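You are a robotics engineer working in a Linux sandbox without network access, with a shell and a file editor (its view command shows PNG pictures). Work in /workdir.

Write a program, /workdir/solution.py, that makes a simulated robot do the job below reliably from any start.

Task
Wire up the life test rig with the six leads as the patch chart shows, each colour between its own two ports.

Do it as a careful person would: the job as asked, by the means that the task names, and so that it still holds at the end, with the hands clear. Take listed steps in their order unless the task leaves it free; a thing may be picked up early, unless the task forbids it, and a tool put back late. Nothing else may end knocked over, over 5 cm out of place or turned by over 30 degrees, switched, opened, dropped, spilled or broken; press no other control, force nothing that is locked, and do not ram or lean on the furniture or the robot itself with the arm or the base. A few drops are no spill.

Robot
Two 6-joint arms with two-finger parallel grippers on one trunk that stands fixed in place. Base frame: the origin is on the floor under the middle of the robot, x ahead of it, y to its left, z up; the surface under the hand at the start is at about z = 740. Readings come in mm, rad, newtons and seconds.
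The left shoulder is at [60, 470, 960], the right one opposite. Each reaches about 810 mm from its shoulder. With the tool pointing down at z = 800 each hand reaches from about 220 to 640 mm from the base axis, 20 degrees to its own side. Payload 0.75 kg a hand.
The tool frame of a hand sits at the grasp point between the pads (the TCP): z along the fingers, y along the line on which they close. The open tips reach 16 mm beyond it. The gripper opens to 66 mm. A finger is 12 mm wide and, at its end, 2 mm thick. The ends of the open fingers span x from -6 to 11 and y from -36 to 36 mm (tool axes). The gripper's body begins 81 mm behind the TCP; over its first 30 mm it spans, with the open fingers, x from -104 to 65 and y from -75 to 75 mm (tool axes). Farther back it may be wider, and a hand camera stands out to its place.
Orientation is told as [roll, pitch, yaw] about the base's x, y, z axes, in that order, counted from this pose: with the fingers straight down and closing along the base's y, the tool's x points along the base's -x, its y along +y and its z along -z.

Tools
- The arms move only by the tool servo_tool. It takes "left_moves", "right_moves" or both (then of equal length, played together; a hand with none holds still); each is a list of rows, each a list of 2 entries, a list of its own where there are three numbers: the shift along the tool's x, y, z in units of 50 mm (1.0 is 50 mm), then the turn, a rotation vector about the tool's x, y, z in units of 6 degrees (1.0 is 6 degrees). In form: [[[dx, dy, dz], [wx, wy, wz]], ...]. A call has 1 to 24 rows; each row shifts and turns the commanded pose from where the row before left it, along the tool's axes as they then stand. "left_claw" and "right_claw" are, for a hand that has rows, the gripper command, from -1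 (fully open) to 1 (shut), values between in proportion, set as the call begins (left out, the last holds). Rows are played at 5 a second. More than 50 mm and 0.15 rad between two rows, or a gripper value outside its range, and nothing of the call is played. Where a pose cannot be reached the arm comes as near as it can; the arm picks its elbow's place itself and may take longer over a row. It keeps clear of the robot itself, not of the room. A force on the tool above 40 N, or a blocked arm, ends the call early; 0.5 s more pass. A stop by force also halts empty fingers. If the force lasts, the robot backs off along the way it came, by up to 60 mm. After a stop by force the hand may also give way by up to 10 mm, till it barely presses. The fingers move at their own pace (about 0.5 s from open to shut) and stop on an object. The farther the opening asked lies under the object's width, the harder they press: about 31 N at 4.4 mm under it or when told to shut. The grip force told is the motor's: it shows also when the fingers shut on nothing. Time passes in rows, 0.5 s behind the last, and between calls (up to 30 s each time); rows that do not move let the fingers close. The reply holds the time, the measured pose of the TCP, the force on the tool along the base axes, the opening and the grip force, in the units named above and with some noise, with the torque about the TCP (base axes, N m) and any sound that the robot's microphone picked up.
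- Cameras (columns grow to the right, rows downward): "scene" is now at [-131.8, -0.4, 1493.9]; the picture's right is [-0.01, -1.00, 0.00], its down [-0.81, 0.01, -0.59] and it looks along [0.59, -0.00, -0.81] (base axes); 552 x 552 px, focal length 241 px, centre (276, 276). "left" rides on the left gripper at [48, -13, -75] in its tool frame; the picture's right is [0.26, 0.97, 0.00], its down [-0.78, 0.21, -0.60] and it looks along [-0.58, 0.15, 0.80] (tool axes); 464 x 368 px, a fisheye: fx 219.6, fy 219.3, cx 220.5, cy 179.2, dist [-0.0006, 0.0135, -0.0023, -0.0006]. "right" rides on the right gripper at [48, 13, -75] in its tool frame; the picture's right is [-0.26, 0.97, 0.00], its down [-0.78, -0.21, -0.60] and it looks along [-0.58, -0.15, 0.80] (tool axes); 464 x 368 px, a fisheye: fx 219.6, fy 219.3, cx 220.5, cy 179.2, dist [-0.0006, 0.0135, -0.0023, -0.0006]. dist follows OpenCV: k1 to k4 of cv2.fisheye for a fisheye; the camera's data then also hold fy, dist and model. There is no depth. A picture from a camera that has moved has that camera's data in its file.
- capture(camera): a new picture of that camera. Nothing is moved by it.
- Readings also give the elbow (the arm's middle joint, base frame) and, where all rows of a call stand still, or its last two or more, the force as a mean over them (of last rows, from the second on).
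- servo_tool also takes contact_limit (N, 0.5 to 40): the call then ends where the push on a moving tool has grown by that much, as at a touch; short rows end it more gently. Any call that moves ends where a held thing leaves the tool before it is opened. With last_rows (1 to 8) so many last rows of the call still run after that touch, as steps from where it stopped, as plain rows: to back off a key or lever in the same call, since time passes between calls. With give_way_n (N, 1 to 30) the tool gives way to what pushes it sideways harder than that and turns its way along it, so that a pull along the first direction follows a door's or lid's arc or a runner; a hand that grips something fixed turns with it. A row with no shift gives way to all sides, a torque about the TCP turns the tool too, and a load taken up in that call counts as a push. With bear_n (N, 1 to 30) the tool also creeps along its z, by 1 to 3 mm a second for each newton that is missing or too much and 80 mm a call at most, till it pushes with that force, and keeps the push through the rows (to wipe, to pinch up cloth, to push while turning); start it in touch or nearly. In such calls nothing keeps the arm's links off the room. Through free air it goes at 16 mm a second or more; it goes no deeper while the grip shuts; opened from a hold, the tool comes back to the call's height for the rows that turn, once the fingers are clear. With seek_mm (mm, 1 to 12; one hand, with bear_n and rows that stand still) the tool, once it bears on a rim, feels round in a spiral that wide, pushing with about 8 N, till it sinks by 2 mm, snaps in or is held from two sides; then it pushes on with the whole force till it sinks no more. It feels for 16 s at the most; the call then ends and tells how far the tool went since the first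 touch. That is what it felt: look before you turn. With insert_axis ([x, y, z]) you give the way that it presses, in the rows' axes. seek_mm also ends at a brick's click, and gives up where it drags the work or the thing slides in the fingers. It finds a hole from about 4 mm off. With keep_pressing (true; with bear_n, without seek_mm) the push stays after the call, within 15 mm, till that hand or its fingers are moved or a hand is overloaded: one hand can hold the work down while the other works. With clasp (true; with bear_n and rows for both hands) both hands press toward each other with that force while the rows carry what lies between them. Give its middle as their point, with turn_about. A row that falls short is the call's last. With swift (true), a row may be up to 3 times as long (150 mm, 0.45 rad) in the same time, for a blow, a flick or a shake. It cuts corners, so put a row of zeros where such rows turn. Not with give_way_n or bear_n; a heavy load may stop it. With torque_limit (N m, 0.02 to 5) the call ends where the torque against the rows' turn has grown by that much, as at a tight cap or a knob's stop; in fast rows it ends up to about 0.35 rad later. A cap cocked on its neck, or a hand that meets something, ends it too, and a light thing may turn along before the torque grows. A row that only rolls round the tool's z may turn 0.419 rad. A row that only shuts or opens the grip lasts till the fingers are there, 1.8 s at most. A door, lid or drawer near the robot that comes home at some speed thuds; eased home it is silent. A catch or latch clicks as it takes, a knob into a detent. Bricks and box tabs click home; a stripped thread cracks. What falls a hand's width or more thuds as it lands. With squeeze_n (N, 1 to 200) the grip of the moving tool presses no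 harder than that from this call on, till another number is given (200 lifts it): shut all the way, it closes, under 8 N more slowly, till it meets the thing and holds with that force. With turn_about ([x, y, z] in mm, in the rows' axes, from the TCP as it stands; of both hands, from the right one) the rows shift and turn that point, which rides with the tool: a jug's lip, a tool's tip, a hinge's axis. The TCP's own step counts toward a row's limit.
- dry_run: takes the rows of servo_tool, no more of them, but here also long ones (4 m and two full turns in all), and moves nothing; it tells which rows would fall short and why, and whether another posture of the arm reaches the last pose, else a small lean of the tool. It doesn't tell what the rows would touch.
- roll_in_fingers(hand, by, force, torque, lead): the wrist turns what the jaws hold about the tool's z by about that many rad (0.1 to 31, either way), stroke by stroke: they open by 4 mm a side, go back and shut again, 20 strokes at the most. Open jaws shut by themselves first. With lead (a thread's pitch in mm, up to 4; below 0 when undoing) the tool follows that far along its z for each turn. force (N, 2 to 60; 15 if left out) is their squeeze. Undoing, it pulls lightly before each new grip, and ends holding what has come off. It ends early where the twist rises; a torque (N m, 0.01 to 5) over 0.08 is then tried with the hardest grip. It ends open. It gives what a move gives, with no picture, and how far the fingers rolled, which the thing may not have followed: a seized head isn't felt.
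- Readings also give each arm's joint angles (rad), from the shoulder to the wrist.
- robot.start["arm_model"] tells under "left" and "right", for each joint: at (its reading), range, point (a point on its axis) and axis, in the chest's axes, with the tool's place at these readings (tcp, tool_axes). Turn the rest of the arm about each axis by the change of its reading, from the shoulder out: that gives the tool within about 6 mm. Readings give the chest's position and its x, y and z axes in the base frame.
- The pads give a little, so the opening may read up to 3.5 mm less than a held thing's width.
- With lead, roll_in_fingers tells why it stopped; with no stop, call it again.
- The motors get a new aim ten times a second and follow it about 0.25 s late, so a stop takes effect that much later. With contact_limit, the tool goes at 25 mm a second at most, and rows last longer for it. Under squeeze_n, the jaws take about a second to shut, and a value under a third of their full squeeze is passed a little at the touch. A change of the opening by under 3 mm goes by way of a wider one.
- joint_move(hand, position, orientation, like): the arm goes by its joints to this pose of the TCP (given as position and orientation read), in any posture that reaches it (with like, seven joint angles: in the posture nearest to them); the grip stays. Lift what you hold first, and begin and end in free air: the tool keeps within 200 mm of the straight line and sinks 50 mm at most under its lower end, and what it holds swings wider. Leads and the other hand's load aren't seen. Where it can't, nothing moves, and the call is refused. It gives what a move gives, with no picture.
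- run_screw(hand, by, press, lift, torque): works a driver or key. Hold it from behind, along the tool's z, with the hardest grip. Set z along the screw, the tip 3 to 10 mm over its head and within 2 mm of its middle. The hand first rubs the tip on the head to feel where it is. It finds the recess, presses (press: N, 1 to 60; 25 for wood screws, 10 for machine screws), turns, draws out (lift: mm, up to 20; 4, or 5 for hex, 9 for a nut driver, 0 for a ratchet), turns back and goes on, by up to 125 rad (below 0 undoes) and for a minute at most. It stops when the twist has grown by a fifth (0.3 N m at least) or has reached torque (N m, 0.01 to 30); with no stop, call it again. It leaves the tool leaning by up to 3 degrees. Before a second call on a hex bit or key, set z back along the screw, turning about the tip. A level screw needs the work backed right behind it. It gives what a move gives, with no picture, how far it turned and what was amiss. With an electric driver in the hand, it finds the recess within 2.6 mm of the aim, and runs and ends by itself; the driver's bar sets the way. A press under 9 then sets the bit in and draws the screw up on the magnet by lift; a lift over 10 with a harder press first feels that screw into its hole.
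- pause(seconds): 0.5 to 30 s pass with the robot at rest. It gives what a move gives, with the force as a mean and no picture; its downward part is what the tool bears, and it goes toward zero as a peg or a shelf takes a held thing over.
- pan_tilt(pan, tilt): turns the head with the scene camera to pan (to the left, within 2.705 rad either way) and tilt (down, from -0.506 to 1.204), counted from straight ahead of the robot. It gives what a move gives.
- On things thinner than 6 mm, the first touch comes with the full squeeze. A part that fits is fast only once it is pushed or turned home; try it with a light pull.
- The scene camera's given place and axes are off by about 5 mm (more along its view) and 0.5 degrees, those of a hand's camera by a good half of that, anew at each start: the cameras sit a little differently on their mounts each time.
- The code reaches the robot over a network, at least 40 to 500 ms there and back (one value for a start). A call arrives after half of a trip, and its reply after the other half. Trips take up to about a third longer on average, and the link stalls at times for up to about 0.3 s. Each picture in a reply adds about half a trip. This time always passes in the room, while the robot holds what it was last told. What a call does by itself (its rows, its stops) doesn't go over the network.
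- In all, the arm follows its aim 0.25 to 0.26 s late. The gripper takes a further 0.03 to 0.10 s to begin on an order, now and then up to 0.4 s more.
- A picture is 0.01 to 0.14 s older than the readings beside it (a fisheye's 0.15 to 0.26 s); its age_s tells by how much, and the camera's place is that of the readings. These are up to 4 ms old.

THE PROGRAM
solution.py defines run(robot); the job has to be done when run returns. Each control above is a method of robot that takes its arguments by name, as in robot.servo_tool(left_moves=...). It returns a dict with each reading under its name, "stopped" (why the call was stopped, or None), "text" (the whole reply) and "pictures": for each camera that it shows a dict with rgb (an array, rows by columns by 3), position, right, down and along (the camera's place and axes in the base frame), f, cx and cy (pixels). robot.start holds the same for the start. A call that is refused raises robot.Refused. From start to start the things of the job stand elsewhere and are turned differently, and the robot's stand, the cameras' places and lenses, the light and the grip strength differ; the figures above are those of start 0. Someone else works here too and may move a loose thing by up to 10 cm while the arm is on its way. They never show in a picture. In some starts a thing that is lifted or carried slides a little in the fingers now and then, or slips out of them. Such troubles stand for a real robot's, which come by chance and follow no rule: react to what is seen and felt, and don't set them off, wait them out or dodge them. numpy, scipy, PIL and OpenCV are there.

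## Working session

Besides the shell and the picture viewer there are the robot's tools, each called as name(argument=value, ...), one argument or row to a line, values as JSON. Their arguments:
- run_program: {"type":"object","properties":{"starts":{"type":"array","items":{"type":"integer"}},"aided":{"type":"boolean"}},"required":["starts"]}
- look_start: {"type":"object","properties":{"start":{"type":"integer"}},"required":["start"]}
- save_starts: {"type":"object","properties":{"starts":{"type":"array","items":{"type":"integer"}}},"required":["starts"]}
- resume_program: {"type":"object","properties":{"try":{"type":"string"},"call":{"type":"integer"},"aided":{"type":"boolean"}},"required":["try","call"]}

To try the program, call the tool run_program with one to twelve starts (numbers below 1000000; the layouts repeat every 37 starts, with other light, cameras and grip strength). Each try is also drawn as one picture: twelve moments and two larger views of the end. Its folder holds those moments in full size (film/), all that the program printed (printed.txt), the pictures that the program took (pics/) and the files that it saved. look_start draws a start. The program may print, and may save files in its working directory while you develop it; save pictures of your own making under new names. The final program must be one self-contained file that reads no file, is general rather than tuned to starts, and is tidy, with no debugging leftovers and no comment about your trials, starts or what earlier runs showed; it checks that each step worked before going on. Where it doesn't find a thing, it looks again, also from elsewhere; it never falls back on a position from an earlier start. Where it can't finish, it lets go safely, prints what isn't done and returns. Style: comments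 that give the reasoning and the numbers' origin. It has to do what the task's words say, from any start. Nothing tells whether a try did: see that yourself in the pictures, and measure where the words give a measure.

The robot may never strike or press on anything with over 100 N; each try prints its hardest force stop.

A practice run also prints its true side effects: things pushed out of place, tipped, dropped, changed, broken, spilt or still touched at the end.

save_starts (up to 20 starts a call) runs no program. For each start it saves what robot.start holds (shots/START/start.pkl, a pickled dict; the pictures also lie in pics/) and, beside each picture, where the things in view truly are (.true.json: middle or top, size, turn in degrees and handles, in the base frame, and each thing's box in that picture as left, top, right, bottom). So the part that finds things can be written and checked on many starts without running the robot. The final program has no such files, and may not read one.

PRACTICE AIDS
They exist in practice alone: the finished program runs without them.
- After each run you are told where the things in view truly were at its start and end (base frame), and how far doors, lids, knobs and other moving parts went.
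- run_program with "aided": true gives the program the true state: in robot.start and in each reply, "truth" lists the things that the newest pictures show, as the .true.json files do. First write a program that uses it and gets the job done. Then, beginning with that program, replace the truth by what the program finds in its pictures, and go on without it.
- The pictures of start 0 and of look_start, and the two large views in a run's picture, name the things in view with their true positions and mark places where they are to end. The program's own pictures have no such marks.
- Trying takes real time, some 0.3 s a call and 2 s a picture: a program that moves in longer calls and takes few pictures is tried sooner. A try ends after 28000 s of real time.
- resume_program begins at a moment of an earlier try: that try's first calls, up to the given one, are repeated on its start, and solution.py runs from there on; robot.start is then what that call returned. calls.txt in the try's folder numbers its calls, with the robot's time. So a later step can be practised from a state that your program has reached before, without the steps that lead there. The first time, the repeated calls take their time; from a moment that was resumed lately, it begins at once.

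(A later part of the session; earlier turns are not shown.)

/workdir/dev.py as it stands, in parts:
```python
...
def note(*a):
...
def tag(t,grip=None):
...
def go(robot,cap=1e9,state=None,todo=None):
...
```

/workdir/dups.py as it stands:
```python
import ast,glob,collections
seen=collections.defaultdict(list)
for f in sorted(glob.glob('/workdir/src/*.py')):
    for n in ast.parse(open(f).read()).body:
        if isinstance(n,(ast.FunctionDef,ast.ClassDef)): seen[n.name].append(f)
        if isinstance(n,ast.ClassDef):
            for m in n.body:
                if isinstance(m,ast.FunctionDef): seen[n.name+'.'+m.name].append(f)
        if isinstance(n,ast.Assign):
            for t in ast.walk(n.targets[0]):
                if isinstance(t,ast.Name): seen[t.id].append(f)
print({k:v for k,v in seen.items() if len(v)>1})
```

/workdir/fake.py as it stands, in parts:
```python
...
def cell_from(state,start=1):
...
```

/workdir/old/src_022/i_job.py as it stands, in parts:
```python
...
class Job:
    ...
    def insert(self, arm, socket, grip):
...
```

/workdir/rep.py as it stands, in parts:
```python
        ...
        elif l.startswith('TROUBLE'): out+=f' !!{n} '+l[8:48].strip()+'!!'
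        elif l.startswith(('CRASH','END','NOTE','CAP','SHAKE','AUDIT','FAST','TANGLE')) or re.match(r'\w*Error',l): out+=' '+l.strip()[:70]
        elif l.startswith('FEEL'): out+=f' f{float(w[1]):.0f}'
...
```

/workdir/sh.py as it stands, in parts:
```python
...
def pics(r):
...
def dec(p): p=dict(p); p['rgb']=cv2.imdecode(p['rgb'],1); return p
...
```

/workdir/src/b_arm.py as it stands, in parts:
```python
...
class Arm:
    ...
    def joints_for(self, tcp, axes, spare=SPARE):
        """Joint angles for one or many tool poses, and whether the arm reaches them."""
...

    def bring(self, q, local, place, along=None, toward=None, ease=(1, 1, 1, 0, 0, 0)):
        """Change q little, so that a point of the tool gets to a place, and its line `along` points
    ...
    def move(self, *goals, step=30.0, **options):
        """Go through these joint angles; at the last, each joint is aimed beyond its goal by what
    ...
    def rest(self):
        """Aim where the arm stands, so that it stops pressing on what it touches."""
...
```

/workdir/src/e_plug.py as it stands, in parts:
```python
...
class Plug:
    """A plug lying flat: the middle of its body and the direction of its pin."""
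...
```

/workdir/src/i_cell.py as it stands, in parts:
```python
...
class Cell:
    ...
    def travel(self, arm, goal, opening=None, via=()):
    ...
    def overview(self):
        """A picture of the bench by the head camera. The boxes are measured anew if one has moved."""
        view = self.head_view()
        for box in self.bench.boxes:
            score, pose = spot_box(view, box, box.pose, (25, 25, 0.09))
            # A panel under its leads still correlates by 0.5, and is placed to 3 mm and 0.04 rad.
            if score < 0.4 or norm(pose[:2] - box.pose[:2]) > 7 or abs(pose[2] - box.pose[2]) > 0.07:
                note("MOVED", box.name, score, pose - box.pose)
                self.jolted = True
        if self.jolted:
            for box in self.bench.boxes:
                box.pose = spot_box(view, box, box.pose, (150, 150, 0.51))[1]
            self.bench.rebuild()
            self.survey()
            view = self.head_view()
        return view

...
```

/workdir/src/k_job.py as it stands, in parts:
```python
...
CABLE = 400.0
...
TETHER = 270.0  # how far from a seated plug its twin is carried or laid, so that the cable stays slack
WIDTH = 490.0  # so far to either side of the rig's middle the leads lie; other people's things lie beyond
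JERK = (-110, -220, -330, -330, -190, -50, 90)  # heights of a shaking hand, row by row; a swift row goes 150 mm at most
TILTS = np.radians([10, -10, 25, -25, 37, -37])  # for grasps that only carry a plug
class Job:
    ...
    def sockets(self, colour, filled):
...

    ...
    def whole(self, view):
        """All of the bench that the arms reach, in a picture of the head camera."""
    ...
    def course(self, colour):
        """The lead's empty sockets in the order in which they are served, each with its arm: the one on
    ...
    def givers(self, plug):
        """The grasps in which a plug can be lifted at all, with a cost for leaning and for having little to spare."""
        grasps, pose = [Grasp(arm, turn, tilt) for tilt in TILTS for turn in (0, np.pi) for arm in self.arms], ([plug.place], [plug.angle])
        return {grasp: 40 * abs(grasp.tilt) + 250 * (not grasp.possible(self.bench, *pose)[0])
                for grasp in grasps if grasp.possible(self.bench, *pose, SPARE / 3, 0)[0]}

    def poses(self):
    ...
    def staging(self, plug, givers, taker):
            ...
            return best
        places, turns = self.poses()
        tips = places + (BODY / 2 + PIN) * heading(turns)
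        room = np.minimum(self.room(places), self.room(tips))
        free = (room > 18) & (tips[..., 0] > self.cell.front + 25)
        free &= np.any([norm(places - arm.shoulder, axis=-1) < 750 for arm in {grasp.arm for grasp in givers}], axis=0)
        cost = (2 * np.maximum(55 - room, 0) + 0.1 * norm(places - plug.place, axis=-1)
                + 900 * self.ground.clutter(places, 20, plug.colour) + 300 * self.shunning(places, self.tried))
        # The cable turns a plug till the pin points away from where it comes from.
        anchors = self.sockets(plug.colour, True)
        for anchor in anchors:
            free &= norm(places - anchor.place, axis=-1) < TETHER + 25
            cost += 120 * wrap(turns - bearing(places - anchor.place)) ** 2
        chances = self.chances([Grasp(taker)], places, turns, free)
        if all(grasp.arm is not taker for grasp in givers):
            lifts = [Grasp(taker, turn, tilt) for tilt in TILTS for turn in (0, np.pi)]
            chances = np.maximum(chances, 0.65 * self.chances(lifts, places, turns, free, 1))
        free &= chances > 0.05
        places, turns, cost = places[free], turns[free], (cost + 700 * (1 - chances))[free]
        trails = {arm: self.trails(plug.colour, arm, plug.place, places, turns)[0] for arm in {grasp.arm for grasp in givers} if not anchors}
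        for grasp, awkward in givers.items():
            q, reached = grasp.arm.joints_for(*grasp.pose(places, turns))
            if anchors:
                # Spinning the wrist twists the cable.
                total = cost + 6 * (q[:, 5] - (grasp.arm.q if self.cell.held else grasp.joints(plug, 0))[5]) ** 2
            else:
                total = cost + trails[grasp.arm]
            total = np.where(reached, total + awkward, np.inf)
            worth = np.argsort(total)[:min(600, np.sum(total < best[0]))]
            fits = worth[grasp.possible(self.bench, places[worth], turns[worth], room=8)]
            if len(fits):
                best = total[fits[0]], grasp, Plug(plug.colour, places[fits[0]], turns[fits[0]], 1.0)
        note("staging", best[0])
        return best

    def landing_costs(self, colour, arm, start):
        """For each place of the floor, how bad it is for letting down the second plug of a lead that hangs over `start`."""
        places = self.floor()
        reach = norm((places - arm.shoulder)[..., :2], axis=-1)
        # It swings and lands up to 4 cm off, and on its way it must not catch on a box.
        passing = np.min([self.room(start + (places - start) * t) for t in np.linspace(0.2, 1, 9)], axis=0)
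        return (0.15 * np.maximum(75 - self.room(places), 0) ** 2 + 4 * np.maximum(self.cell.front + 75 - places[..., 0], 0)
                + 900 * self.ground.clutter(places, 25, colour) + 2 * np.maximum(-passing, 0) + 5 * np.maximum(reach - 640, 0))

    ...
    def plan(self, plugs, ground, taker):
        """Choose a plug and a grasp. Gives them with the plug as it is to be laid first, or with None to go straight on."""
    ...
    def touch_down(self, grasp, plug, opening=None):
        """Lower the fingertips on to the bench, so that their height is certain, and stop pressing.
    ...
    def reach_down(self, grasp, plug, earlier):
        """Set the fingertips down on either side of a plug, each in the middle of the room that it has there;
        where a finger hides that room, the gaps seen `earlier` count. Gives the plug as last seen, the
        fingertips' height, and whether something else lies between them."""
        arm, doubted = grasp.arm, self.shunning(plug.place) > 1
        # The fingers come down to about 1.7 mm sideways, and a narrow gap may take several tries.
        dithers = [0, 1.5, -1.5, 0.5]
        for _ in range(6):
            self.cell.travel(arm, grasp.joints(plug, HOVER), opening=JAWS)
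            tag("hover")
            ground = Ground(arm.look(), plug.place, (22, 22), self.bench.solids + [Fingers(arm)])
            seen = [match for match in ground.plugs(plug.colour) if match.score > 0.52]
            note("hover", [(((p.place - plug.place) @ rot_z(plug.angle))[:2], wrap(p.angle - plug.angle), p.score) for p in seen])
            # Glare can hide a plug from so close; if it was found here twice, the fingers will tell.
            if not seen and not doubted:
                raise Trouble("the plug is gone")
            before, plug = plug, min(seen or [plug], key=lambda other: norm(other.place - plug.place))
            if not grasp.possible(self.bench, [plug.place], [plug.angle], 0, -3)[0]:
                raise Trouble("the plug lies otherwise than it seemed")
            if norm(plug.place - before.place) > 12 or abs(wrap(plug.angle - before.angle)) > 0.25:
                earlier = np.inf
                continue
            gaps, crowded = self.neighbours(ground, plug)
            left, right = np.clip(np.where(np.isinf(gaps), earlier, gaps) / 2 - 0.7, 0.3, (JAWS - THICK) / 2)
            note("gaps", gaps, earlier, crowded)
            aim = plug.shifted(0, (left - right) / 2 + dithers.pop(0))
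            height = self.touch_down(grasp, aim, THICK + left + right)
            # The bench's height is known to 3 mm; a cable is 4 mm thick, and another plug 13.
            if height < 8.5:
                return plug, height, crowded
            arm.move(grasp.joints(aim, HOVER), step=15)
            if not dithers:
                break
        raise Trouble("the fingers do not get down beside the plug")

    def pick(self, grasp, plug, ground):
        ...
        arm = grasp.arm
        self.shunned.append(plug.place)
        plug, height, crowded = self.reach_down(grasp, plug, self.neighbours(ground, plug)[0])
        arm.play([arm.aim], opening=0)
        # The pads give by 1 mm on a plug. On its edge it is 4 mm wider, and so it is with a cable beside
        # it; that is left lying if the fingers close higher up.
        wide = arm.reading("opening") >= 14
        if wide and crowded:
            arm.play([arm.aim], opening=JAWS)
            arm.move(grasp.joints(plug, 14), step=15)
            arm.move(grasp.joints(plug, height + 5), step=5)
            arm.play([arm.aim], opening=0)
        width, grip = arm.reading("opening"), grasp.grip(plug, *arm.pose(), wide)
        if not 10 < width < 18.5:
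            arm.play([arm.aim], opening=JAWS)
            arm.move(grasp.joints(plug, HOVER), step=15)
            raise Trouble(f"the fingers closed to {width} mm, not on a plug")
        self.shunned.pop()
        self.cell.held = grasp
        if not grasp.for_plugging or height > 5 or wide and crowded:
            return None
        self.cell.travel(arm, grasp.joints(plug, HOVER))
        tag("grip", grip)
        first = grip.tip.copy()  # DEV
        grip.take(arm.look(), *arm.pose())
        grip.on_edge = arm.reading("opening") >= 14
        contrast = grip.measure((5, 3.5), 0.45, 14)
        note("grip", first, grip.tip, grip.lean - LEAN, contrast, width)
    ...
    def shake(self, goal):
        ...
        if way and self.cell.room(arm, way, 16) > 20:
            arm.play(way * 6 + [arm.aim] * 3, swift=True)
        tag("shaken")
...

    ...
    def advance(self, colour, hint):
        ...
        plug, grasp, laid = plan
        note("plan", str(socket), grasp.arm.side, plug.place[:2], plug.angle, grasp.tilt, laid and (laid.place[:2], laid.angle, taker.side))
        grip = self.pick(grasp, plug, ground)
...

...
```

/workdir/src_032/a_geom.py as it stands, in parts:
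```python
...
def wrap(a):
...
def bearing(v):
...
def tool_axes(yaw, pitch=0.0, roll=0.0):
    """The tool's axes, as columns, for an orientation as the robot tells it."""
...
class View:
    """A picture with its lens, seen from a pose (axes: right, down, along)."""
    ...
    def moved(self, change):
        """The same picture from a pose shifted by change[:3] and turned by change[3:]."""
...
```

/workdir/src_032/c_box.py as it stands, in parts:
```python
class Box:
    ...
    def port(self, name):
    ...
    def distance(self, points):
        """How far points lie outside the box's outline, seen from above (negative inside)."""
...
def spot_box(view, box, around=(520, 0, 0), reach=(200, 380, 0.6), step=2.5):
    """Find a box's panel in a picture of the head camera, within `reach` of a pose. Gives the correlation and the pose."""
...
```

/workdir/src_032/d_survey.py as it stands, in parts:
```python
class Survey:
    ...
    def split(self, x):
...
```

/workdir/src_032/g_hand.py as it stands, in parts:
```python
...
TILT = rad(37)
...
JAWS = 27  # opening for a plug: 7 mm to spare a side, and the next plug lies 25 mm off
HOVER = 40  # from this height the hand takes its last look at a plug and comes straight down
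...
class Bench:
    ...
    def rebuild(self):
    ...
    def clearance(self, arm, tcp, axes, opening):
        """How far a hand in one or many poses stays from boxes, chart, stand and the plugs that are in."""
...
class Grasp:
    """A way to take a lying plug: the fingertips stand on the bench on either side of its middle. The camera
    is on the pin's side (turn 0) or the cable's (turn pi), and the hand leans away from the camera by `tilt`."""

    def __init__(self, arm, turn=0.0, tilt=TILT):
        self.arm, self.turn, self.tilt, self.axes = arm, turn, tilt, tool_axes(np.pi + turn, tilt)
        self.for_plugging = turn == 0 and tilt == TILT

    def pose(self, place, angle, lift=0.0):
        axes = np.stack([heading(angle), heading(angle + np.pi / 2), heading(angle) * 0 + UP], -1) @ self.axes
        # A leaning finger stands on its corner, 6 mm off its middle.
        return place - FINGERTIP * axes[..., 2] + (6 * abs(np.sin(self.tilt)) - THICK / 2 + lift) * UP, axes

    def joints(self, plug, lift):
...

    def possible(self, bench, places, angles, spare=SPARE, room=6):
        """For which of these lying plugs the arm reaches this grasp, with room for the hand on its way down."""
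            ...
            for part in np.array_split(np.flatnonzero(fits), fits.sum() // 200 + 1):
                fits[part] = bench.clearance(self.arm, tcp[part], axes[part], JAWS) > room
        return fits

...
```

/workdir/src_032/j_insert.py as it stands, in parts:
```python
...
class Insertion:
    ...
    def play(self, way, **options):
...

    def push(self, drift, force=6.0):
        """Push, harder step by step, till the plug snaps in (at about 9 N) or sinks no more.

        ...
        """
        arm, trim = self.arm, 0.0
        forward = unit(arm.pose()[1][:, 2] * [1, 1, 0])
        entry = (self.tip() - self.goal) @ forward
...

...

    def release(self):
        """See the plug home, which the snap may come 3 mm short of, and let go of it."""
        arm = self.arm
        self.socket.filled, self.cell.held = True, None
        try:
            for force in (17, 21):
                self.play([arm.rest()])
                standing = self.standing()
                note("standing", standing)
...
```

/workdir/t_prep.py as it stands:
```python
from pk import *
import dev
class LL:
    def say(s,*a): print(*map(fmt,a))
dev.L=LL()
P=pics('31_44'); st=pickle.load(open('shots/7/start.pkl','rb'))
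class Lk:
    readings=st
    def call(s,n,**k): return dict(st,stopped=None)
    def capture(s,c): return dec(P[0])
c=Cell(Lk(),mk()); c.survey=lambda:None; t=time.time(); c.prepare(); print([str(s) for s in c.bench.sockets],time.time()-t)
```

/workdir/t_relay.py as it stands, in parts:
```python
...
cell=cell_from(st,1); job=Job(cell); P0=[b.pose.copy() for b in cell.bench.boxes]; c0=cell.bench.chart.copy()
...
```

```bash
cd /workdir && cp -r src src_034 && python - <<'E'
import re
def sub(f,a,b,n=1):
    s=open(f).read(); assert s.count(a)>=1,(f,a); assert n!=1 or s.count(a)==1,(f,a,s.count(a)); open(f,'w').write(s.replace(a,b))
K='src/k_job.py'; G='src/g_hand.py'; C='src/i_cell.py'; J='src/j_insert.py'
# 1 jerk
sub(K,'JERK = (-110, -220, -330, -330, -190, -50, 90)  # heights of a shaking hand, row by row; a swift row goes 150 mm at most',
 '# Heights of a shaking hand, row by row: down, a rest, and up as fast as swift rows go (150 mm each).\nJERK = (40, -80, -190, -300, -300, -300, -160, -20, 120, 170)')
sub(K,'arm.play(way * 6 + [arm.aim] * 3, swift=True)','arm.play(way * 6 + way[-1:] * 3, swift=True)')
# 2 skew
sub(G,'''is on the pin's side (turn 0) or the cable's (turn pi), and the hand leans away from the camera by `tilt`."""

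    def __init__(self, arm, turn=0.0, tilt=TILT):
        self.arm, self.turn, self.tilt, self.axes = arm, turn, tilt, tool_axes(np.pi + turn, tilt)
        self.for_plugging = turn == 0 and tilt == TILT
''','''is on the pin's side (turn 0) or the cable's (turn pi), and the hand leans away from the camera by `tilt`.
    Jaws that come down turned by `skew` open wider, and twist the plug into line as they close."""

    def __init__(self, arm, turn=0.0, tilt=TILT, skew=0.0):
        self.arm, self.turn, self.tilt, self.skew = arm, turn, tilt, skew
        self.axes, self.jaws = tool_axes(np.pi + turn + skew, tilt), JAWS + round(25 * abs(skew))
        self.for_plugging = (turn, tilt, skew) == (0, TILT, 0)

    def closed(self):
        return Grasp(self.arm, self.turn, self.tilt)
''')
sub(G,'bench.clearance(self.arm, tcp[part], axes[part], JAWS) > room','bench.clearance(self.arm, tcp[part], axes[part], self.jaws) > room')
sub(K,'''        grasps, pose = [Grasp(arm, turn, tilt) for tilt in TILTS for turn in (0, np.pi) for arm in self.arms], ([plug.place], [plug.angle])
        return {grasp: 40 * abs(grasp.tilt) + 250 * (not grasp.possible(self.bench, *pose)[0])
                for grasp in grasps if grasp.possible(self.bench, *pose, SPARE / 3, 0)[0]}
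''','''        pose = [plug.place], [plug.angle]
        for skews in ((0,), (0.35, -0.35), (0.7, -0.7)):
            grasps = [Grasp(*way) for way in itertools.product(self.arms, (0, np.pi), TILTS, skews)]
            grasps = [grasp for grasp in grasps if grasp.possible(self.bench, *pose, SPARE / 3, 0)[0]]
            if grasps:
                break
        return {grasp: 40 * abs(grasp.tilt) + 250 * (not grasp.possible(self.bench, *pose)[0]) for grasp in grasps}
''')
sub(K,"self.cell.travel(arm, grasp.joints(plug, HOVER), opening=JAWS)\n            tag(\"hover\")","self.cell.travel(arm, grasp.joints(plug, HOVER), opening=grasp.jaws)\n            tag(\"hover\")")
sub(K,'height = self.touch_down(grasp, aim, THICK + left + right)','height = self.touch_down(grasp, aim, grasp.jaws if grasp.skew else THICK + left + right)')
sub(K,'''            arm.play([arm.aim], opening=JAWS)
            arm.move(grasp.joints(plug, 14), step=15)''','''            arm.play([arm.aim], opening=grasp.jaws)
            arm.move(grasp.joints(plug, 14), step=15)''')
sub(K,'''            arm.play([arm.aim], opening=JAWS)
            arm.move(grasp.joints(plug, HOVER), step=15)
            raise''','''            arm.play([arm.aim], opening=grasp.jaws)
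            arm.move(grasp.joints(plug, HOVER), step=15)
            raise''')
sub(K,'self.cell.held = grasp\n','self.cell.held = grasp.closed()\n')
sub(K,'5 * np.maximum(reach - 640, 0)','5 * np.maximum(reach - 610, 0)')
# 3 tethered staging
sub(K,'''        # The cable turns a plug till the pin points away from where it comes from.
        anchors = self.sockets(plug.colour, True)
        for anchor in anchors:
            free &= norm(places - anchor.place, axis=-1) < TETHER + 25
            cost += 120 * wrap(turns - bearing(places - anchor.place)) ** 2
''','''        # A cable that is plugged in turns its other plug about half way back to pointing away from the port.
        anchors, aims = self.sockets(plug.colour, True), turns
        for anchor in anchors:
            apart, astray = norm(places - anchor.place, axis=-1), wrap(turns - bearing(places - anchor.place))
            free &= apart < CABLE - 60
            cost += 400 * astray ** 2 + 4 * np.maximum(apart - TETHER - 20, 0)
            aims = turns + np.clip(astray, -0.6, 0.6)
''')
sub(K,'places, turns, cost = places[free], turns[free], (cost + 700 * (1 - chances))[free]','places, turns, cost = places[free], aims[free], (cost + 700 * (1 - chances))[free]')
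sub(K,'q, reached = grasp.arm.joints_for(*grasp.pose(places, turns))','q, reached = grasp.arm.joints_for(*grasp.closed().pose(places, turns))')
sub(K,'fits = worth[grasp.possible(self.bench, places[worth], turns[worth], room=8)]','fits = worth[grasp.closed().possible(self.bench, places[worth], turns[worth], room=8)]')
sub(K,'plug.angle, grasp.tilt, laid and','plug.angle, grasp.tilt, grasp.skew, laid and')
# 4 box search
sub(C,'''            # A panel under its leads still correlates by 0.5, and is placed to 3 mm and 0.04 rad.
            if score < 0.4 or norm(pose[:2] - box.pose[:2]) > 7 or abs(pose[2] - box.pose[2]) > 0.07:
                note("MOVED", box.name, score, pose - box.pose)
                self.jolted = True
        if self.jolted:
            for box in self.bench.boxes:
                box.pose = spot_box(view, box, box.pose, (150, 150, 0.51))[1]
            self.bench.rebuild()
''','''            # A panel under its leads correlates by 0.4 to 0.6, and another box's panel nearly as well.
            if score < 0.5:
                better, place = spot_box(view, box, box.pose, (150, 150, 0.51))
                note("wide", box.name, score, better, place - box.pose)
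                if better > max(score + 0.1, 0.45) and all(other.distance(place) > 30 for other in self.bench.boxes if other is not box):
                    score, pose = better, place
            # From here it is placed to 3 mm and 0.04 rad.
            if score > 0.4 and (norm(pose[:2] - box.pose[:2]) > 7 or abs(pose[2] - box.pose[2]) > 0.07):
                note("MOVED", box.name, score, pose - box.pose)
                box.pose, self.jolted = pose, True
        if self.jolted:
            self.bench.rebuild()
''')
# 5 release
s=open(J).read(); i=s.index('    def release(self):')
open(J,'w').write(s[:i]+'''    def release(self):
        """Let go of the seated plug. The fingers leave along themselves, so that they slide out from under the cable."""
        arm = self.arm
        self.socket.filled, self.cell.held = True, None
        arm.play([arm.rest()] * 2, opening=22)
        tcp, axes = arm.pose()
        arm.move(arm.bring(arm.q, np.zeros(3), tcp - 40 * axes[:, 2] + 15 * UP), step=15)
''')
sub(J,'def push(self, drift, force=6.0):','def push(self, drift):')
sub(J,'arm, trim = self.arm, 0.0\n','arm, trim, force = self.arm, 0.0, 6.0\n')
sub('rep.py',"'AUDIT','FAST','TANGLE')","'AUDIT','FAST','RIDER','MOVED')")
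E
cat > solution.py <<'E'
import sys; sys.path.insert(0,'/workdir')
from dev import *
def run(robot): go(robot, cap=2100)
E
cat t_relay.py; cat t_stg.py; cat fake.py; cat t_smoke.py
```

```text
from fake import *
import sys
s=44; st=sorted(glob.glob(f'runs/028_start{s}/state*.pkl'),key=lambda f:int(f.split('state')[-1][:-4]))[0]
cell=cell_from(st,1); job=Job(cell); P0=[b.pose.copy() for b in cell.bench.boxes]; c0=cell.bench.chart.copy()
TILTS=(10,-10,25,-25,37,-37)
for dx,dy in [(0,-60),(0,-30),(0,0),(0,15),(0,30),(0,45),(0,60),(0,100),(20,30),(30,30)]:
    for b,p in zip(cell.bench.boxes,P0): b.pose=p+[dx,dy,0]
    cell.bench.chart=c0+[dx,dy,0]; cell.front=187.5+dx; cell.bench.rebuild()
    places,turns=job.poses(); tips=places+29*heading(turns); room=np.minimum(job.room(places),job.room(tips))
    free=(room>18)&(tips[...,0]>cell.front+25)&(np.abs(places[...,1])<300)&(places[...,0]<420)
    out=f'{dx} {dy}'
    for tilts in (TILTS,TILTS+(-45,)):
      F={}
      for arm in cell.arms:
        for sp,rm in((SPARE,8),(SPARE/3,1)):
            f=np.zeros(turns.shape,bool); w=(np.abs(places[...,1])<320)&(places[...,0]<440)
            for t in(0,np.pi):
                for ti in tilts:
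                    u=w&~f; f[u]=Grasp(arm,t,rad(ti)).possible(cell.bench,places[u],turns[u],sp,rm)
            F[arm.side,rm]=f
      for g,t in(('left','right'),('right','left')):
        ch=ndimage.gaussian_filter(F[t,1]*1.,(.45,.45,1.2),mode=('nearest','nearest','wrap'))*free*F[g,8]; k=np.unravel_index(ch.argmax(),ch.shape)
        out+=f' | {g[0]}>{t[0]} {ch.max():.2f} at {fmt(places[k][:2])} {turns[k]:.1f}'
    print(out,flush=True)
from pk import *
# top views of what staging left: the inspect picture after each staging
run,kind=sys.argv[1],sys.argv[2]; ims=[]
for d in sorted(glob.glob(f'runs/{int(run):03d}_*')):
    r=run+'_'+d.split('start')[1]; P=pics(r); want=None
    for l in open(d+'/log.txt'):
        w=l.replace('(',' ').replace(')',' ').replace('[',' ').split()
        if l.startswith('plan'):
            free=not any(f for f,s in zip(P[k]['filled'],['green','red','yellow','blue','white','green','red','black','black','white','yellow','blue']) if s==w[1])
            want=None if w[-1]=='None' or free!=(kind=='free') else (np.array(w[11:14],float),w[6][0],float(w[10]))
        if l.startswith('TROUBLE'): want=None
        m=re.match(r'    #(\d+) pic (\d+) \w+ ?(\w*)',l)
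        if m:
            k=int(m[2])
            if want and m[3]=='inspect':
                p=dec(P[k]); v=View(p,*p['view']); x,y,a=want[0]
                g=level_grid((-45,0),(110,80),746,1.15)@rot_z(a).T+[x,y,0]
                im=v.sample(p['rgb'],g).copy(); cv2.circle(im,(69,56),3,(255,0,255),-1); cv2.putText(im,f"{r[3:]} {k} {want[1]} {want[2]}",(2,11),0,0.4,(0,255,255),1); ims.append(im); want=None
print(len(ims)); sheet(ims[int(sys.argv[3]):][:50],10)
# kinematic stand-in for smoke tests of the planning code (no pictures of its own)
import pickle
from dev import *
import dev
class Fake:
    class Refused(Exception): pass
    def __init__(s,start=1):
        s.start=pickle.load(open(f'/workdir/shots/{start}/start.pkl','rb')); s.r=dict(s.start); s.r['text']=''; s.r['stopped']=None
        s.sh={h:np.add(s.r['chest position'],s.r['arm_model'][h]['point'][1]) for h in('left','right')}; s.pose={}; s.rowsn=0; s.swifts=0
    def put(s,h,p,R):
        sign=1 if h=='right' else -1
        q=posture(p-s.sh[h],R); s.pose[h]=(p,R)
        if np.isnan(q).any(): print('fake: unreachable'); return
        yaw,pitch,roll=Rotation.from_matrix(R@tool_axes(0)).as_euler('ZYX')
        s.r=dict(s.r); s.r[h+'_position']=list(p); s.r[h+'_orientation']=[roll,pitch,yaw]; s.r[h+'_joint angles']=[sign*q[0],q[1],0,q[2],sign*q[3],q[4],sign*q[5]]
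    def joint_move(s,hand,position,orientation,like=None):
        s.put(hand,np.array(position),tool_axes(orientation[2],orientation[1],orientation[0])); return s.r
    def servo_tool(s,**k):
        for h in('left','right'):
            if h+'_moves' in k:
                p,R=s.pose[h]
                assert 1<=len(k[h+'_moves'])<=24
                for a,b in k[h+'_moves']:
                    f=3 if k.get('swift') else 1; assert norm(a)<=f and norm(b)*rad(6)<=0.15*f,(a,b)
                    s.swifts+=f==3
                    p=p+R@np.array(a)*50; R=R@rot_of(np.array(b)*rad(6)); s.rowsn+=1
                s.put(h,p,R)
                if h+'_claw' in k: s.r[h+'_opening']=max(33*(1-k[h+'_claw']),12)
        s.r['clock']=s.rowsn/5
        return s.r
def cell_from(state,start=1):
    link=Link(Fake(start)); cell=Cell(link,mk())
    for a in cell.arms: a.jump(cell.park_pose(a))
    restore(cell,state)
    for a in cell.arms: a.jump(cell.park_pose(a)); cell.parked.add(a)
    return cell
from fake import *
from sh import pics,dec,sheet
import time,sys,dev
class LL:
    def say(s,*a):
        if V or a[0]=='hang' and H: print('   ',*map(fmt,a))
    def keep(s): pass
V='v' in sys.argv; H='h' in sys.argv
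dev.L=LL(); ims=[]
COL=dict(red=(255,0,0),green=(0,255,0),blue=(60,120,255),yellow=(255,255,0),white=(255,255,255),black=(0,0,0))
for s in map(int,sys.argv[1].split(',')):
    cell=cell_from(sorted(glob.glob(f'runs/028_start{s}/state*.pkl'),key=lambda f:int(f.split('state')[-1][:-4]))[0],s-37); job=Job(cell)
    P=[p for p in pics(f'28_{s}') if p['cam']=='scene']; v=View(dec(P[1])).moved(cell.head_shift)
    cell.link.capture=lambda c:v.picture
    if 's' in sys.argv: job.burdened=lambda *a,n=itertools.count(): next(n)%2==0
    job.ground=Ground(v,(450,30),(260,600),cell.bench.solids); done=[]
    g=level_grid((450,30),(270,620),TABLE+5,1.8); im=np.ascontiguousarray(cv2.remap(v.rgb,v.pixels(g).astype(np.float32),None,cv2.INTER_CUBIC))
    px=lambda p:(int((650-p[1])/1.8),int((720-p[0])/1.8))
    def arrow(p,a,c,t=2): cv2.arrowedLine(im,px(p-20*heading(a)),px(p+25*heading(a)),COL[c],t)
    for col in job.order():
        t=time.process_time(); c0=cell.link.readings['clock']; out=f'{s} {col}'
        pl=job.ground.plugs(col)[:2]; job.tried=[]
        try:
          for step in range(5):
            if not job.sockets(col,False): break
            (socket,taker),*later=job.course(col)
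            plan=job.plan(pl,job.ground,taker)
            if not plan: out+=' NONE'; break
            plug,grasp,laid=plan
            cell.travel(grasp.arm,grasp.joints(plug,HOVER),opening=JAWS); job.touch_down(grasp,plug); grasp.arm.play([grasp.arm.aim],opening=0); cell.held=grasp
            grip=grasp.grip(plug,*grasp.arm.pose())
            if laid:
                c=''
                if not job.sockets(col,True):
                    c,e=job.trails(col,grasp.arm,plug.place,laid.place[None],np.array([laid.angle])); c='%.0f'%c[0]
                    cv2.polylines(im,[np.array([px(e[0]),px(laid.shifted(-STRAIGHT,0).place),px(laid.place)])],False,COL[col],1); cv2.circle(im,px(e[0]),4,COL[col],1)
                job.lay(laid); pl=[laid]; out+=f' | {grasp.arm.side[0]} t{grasp.turn:.0f} {grasp.tilt:.1f} lay {fmt(laid.place[:2])} {laid.angle:.1f} {c}'; arrow(laid.place,laid.angle,col,1); continue
            ins=Insertion(cell,taker,socket,grip); ins.sight=lambda:None; ins.measure=lambda *a:None; ins.standing=lambda:0
            if later:
                place,landing=job.landing_for_port(col,taker,plug.place,socket,later[0][1]); via=job.paying_out(col,plug.place,landing,socket.place,ins.posture)
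                pl=[Plug(col,place,bearing(landing-socket.place),1)]; arrow(place,pl[0].angle,col); out+=f' land d{norm((place-socket.place)[:2]):.0f}'
            else: via=job.overhead(job.sockets(col,True)[0],socket.place,55)
            miss=sum(taker.passing(taker.q,p) is None for p in via)
            ins.approach(via); ins.release(); out+=f' | {taker.side[0]} {socket.box.name[0]}{socket.name} b{len(ins.beside())}'+(f' miss{miss}' if miss else '')
        except Trouble as e: out+=f' TROUBLE {e}'; job.let_go(col)
        job.ground.evidence[col]*=0
        print(out,'cpu %.1f sim %.0f'%(time.process_time()-t,cell.link.readings['clock']-c0),flush=True)
    ims.append(im)
sheet(ims,2)
print('swift rows',cell.link.robot.swifts)
```

```bash
cd /workdir && python dups.py; (timeout 500 python t_smoke.py 44 s > /tmp/s1.txt 2>&1 &) ; timeout 500 python t_smoke2.py 2>&1 | tail -15; grep -n "plan\|inspect \|scene\|TROUBLE" runs/032_start50/log.txt | grep -v "pic" | tail -22; sleep 45; cat /tmp/s1.txt
```

```text
{}
Counter({'  miss': 565, '  push': 381, '  entry': 356, 'sight goal': 230, 'PECK': 97, 'FEEL': 92, '  swept': 63, '  eased': 44, '  pull': 33, '  straighten': 19, 'the plug does not go in': 12, 'ok': 11, 'FAST': 9, 'the plug sits askew in the fingers': 2})
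1528:inspect left (661 225 746) [[(657 226) 1.34 0.89]]
1532:inspect left (465 77 746) []
1533:TROUBLE no plug to be had
1538:scene black [[(442 619) -2.35 0.74] [(661 222) -1.63 0.67] [(465 78) 1.42 0.59]]
1542:inspect left (661 222 746) [[(657 226) 1.33 0.89]]
1546:inspect left (465 78 746) []
1547:TROUBLE no plug to be had
1551:scene black [[(441 619) 1.17 0.74] [(661 225) -1.85 0.70]]
1555:inspect left (661 225 746) [[(657 227) 1.35 0.89]]
1556:TROUBLE no plug to be had
1560:scene black [[(660 227) -1.85 0.82] [(444 623) 0.98 0.68] [(463 77) 1.48 0.53]]
1564:inspect left (660 227 746) [[(656 226) 1.35 0.89]]
1568:inspect left (463 77 746) []
1569:TROUBLE no plug to be had
1573:scene black [[(442 619) 1.09 0.76] [(661 230) -1.98 0.73] [(464 76) 1.43 0.58]]
1577:inspect left (661 230 746) [[(659 225) 1.29 0.89]]
1581:inspect left (464 76 746) []
1582:TROUBLE no plug to be had
1586:scene black [[(662 233) 1.22 0.67] [(443 619) 0.57 0.65] [(460 44.9) -1.71 0.53]]
1590:inspect left (662 233 746) [[(657 226) 1.33 0.89]]
1594:inspect left (460 44.9 746) []
1595:TROUBLE no plug to be had
44 black | r t0 0.2 lay (251 -379) 2.9 239 | r t0 0.6 lay (311 181) 1.0 48 land d280 | l bNEG b1 | l t0 0.2 lay (311 321) 2.1  | l cCOM b1 cpu 19.1 sim 179
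44 white land d280 | r c1 b1 | r t0 0.2 lay (371 -399) -1.9  | r sC b1 cpu 5.0 sim 63
44 yellow | l t0 0.2 lay (291 141) -1.6 147 | r t0 -0.4 lay (291 -379) 2.9 220 land d276 | r c2 b1 | r sA b1 cpu 13.5 sim 161
44 blue | l t0 0.2 lay (291 141) -1.6 146 | r t0 -0.4 lay (291 -379) 2.9 220 land d245 | r c3 b1 | r sB b1 cpu 14.8 sim 162
44 red land d274 | l bPOS b1 | l sFEED b1 cpu 4.1 sim 60
44 green | r t0 0.6 lay (311 181) 1.0 39 land d260 | l bEARTH b1 | l sEARTH b1 cpu 12.2 sim 141
swift rows 1168
```

```bash
cd /workdir && cat > t_skew.py <<'E'
from fake import *
from sh import pics,dec
import dev
class LL:
    def say(s,*a): print('   ',*map(fmt,a))
    def keep(s): pass
dev.L=LL()
sts=sorted(glob.glob('runs/032_start50/state*.pkl'),key=lambda f:int(f.split('state')[-1][:-4]))
cell=cell_from(sts[-1],13); job=Job(cell)
P=[p for p in pics('32_50') if p['cam']=='scene']; v=View(dec(P[-1])).moved(cell.head_shift); cell.link.capture=lambda c:v.picture
job.ground=job.whole(v); print([str(s) for s in cell.bench.sockets if not s.filled])
plug=Plug('black',[657,226,746.5],1.33,0.89)
print([(g.arm.side,g.turn,round(g.tilt,2),g.skew,c) for g,c in job.givers(plug).items()])
(socket,taker),*later=job.course('black')
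t=time.process_time(); plan=job.plan([plug],job.ground,taker); print(time.process_time()-t)
if plan:
    plug,grasp,laid=plan; print(grasp.arm.side,grasp.turn,grasp.tilt,grasp.skew,laid.place,laid.angle)
    cell.travel(grasp.arm,grasp.joints(plug,HOVER),opening=grasp.jaws); job.touch_down(grasp,plug); grasp.arm.play([grasp.arm.aim],opening=0); cell.held=grasp.closed(); job.lay(laid)
E
python t_skew.py; python t_prep.py 2>&1 | tail -5
```

```text
['black lead in counter COM']
[('left', 0, np.float64(-0.44), 0.7, np.float64(267.4532925199433)), ('left', 0, np.float64(-0.65), 0.7, np.float64(25.830872929516076)), ('left', 3.141592653589793, np.float64(0.44), 0.7, np.float64(267.4532925199433)), ('left', 3.141592653589793, np.float64(0.65), 0.7, np.float64(25.830872929516076))]
    staging 479.96
3.630785806
left 0 -0.6457718232379019 0.7 [291.63  70.79 746.5 ] 1.4943951023931983
    touch (0.05 -5.2 6.5)
    touch (-3.2 -3.3 1.35)
chart 0.49 (624 -78 0.14) 1.24 0.10 (1.00 0.00 3.0 4.0 5.0 1.00 0.00 2.00 2.00 5.0 3.0 4.0)
chart 0.49 (624 -78 0.14) 2.49 0.20 (1.00 0.00 3.0 4.0 5.0 1.00 0.00 2.00 2.00 5.0 3.0 4.0)
chart 0.49 (624 -78 0.14) 3.73 0.30 (1.00 0.00 3.0 4.0 5.0 1.00 0.00 2.00 2.00 5.0 3.0 4.0)
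front 187.50
['green lead in sample EARTH', 'red lead in sample FEED', 'yellow lead in sample A', 'blue lead in sample B', 'white lead in sample C', 'green lead in battery EARTH', 'red lead in battery POS', 'black lead in battery NEG', 'black lead in counter COM', 'white lead in counter 1', 'yellow lead in counter 2', 'blue lead in counter 3'] 8.481381177902222
```

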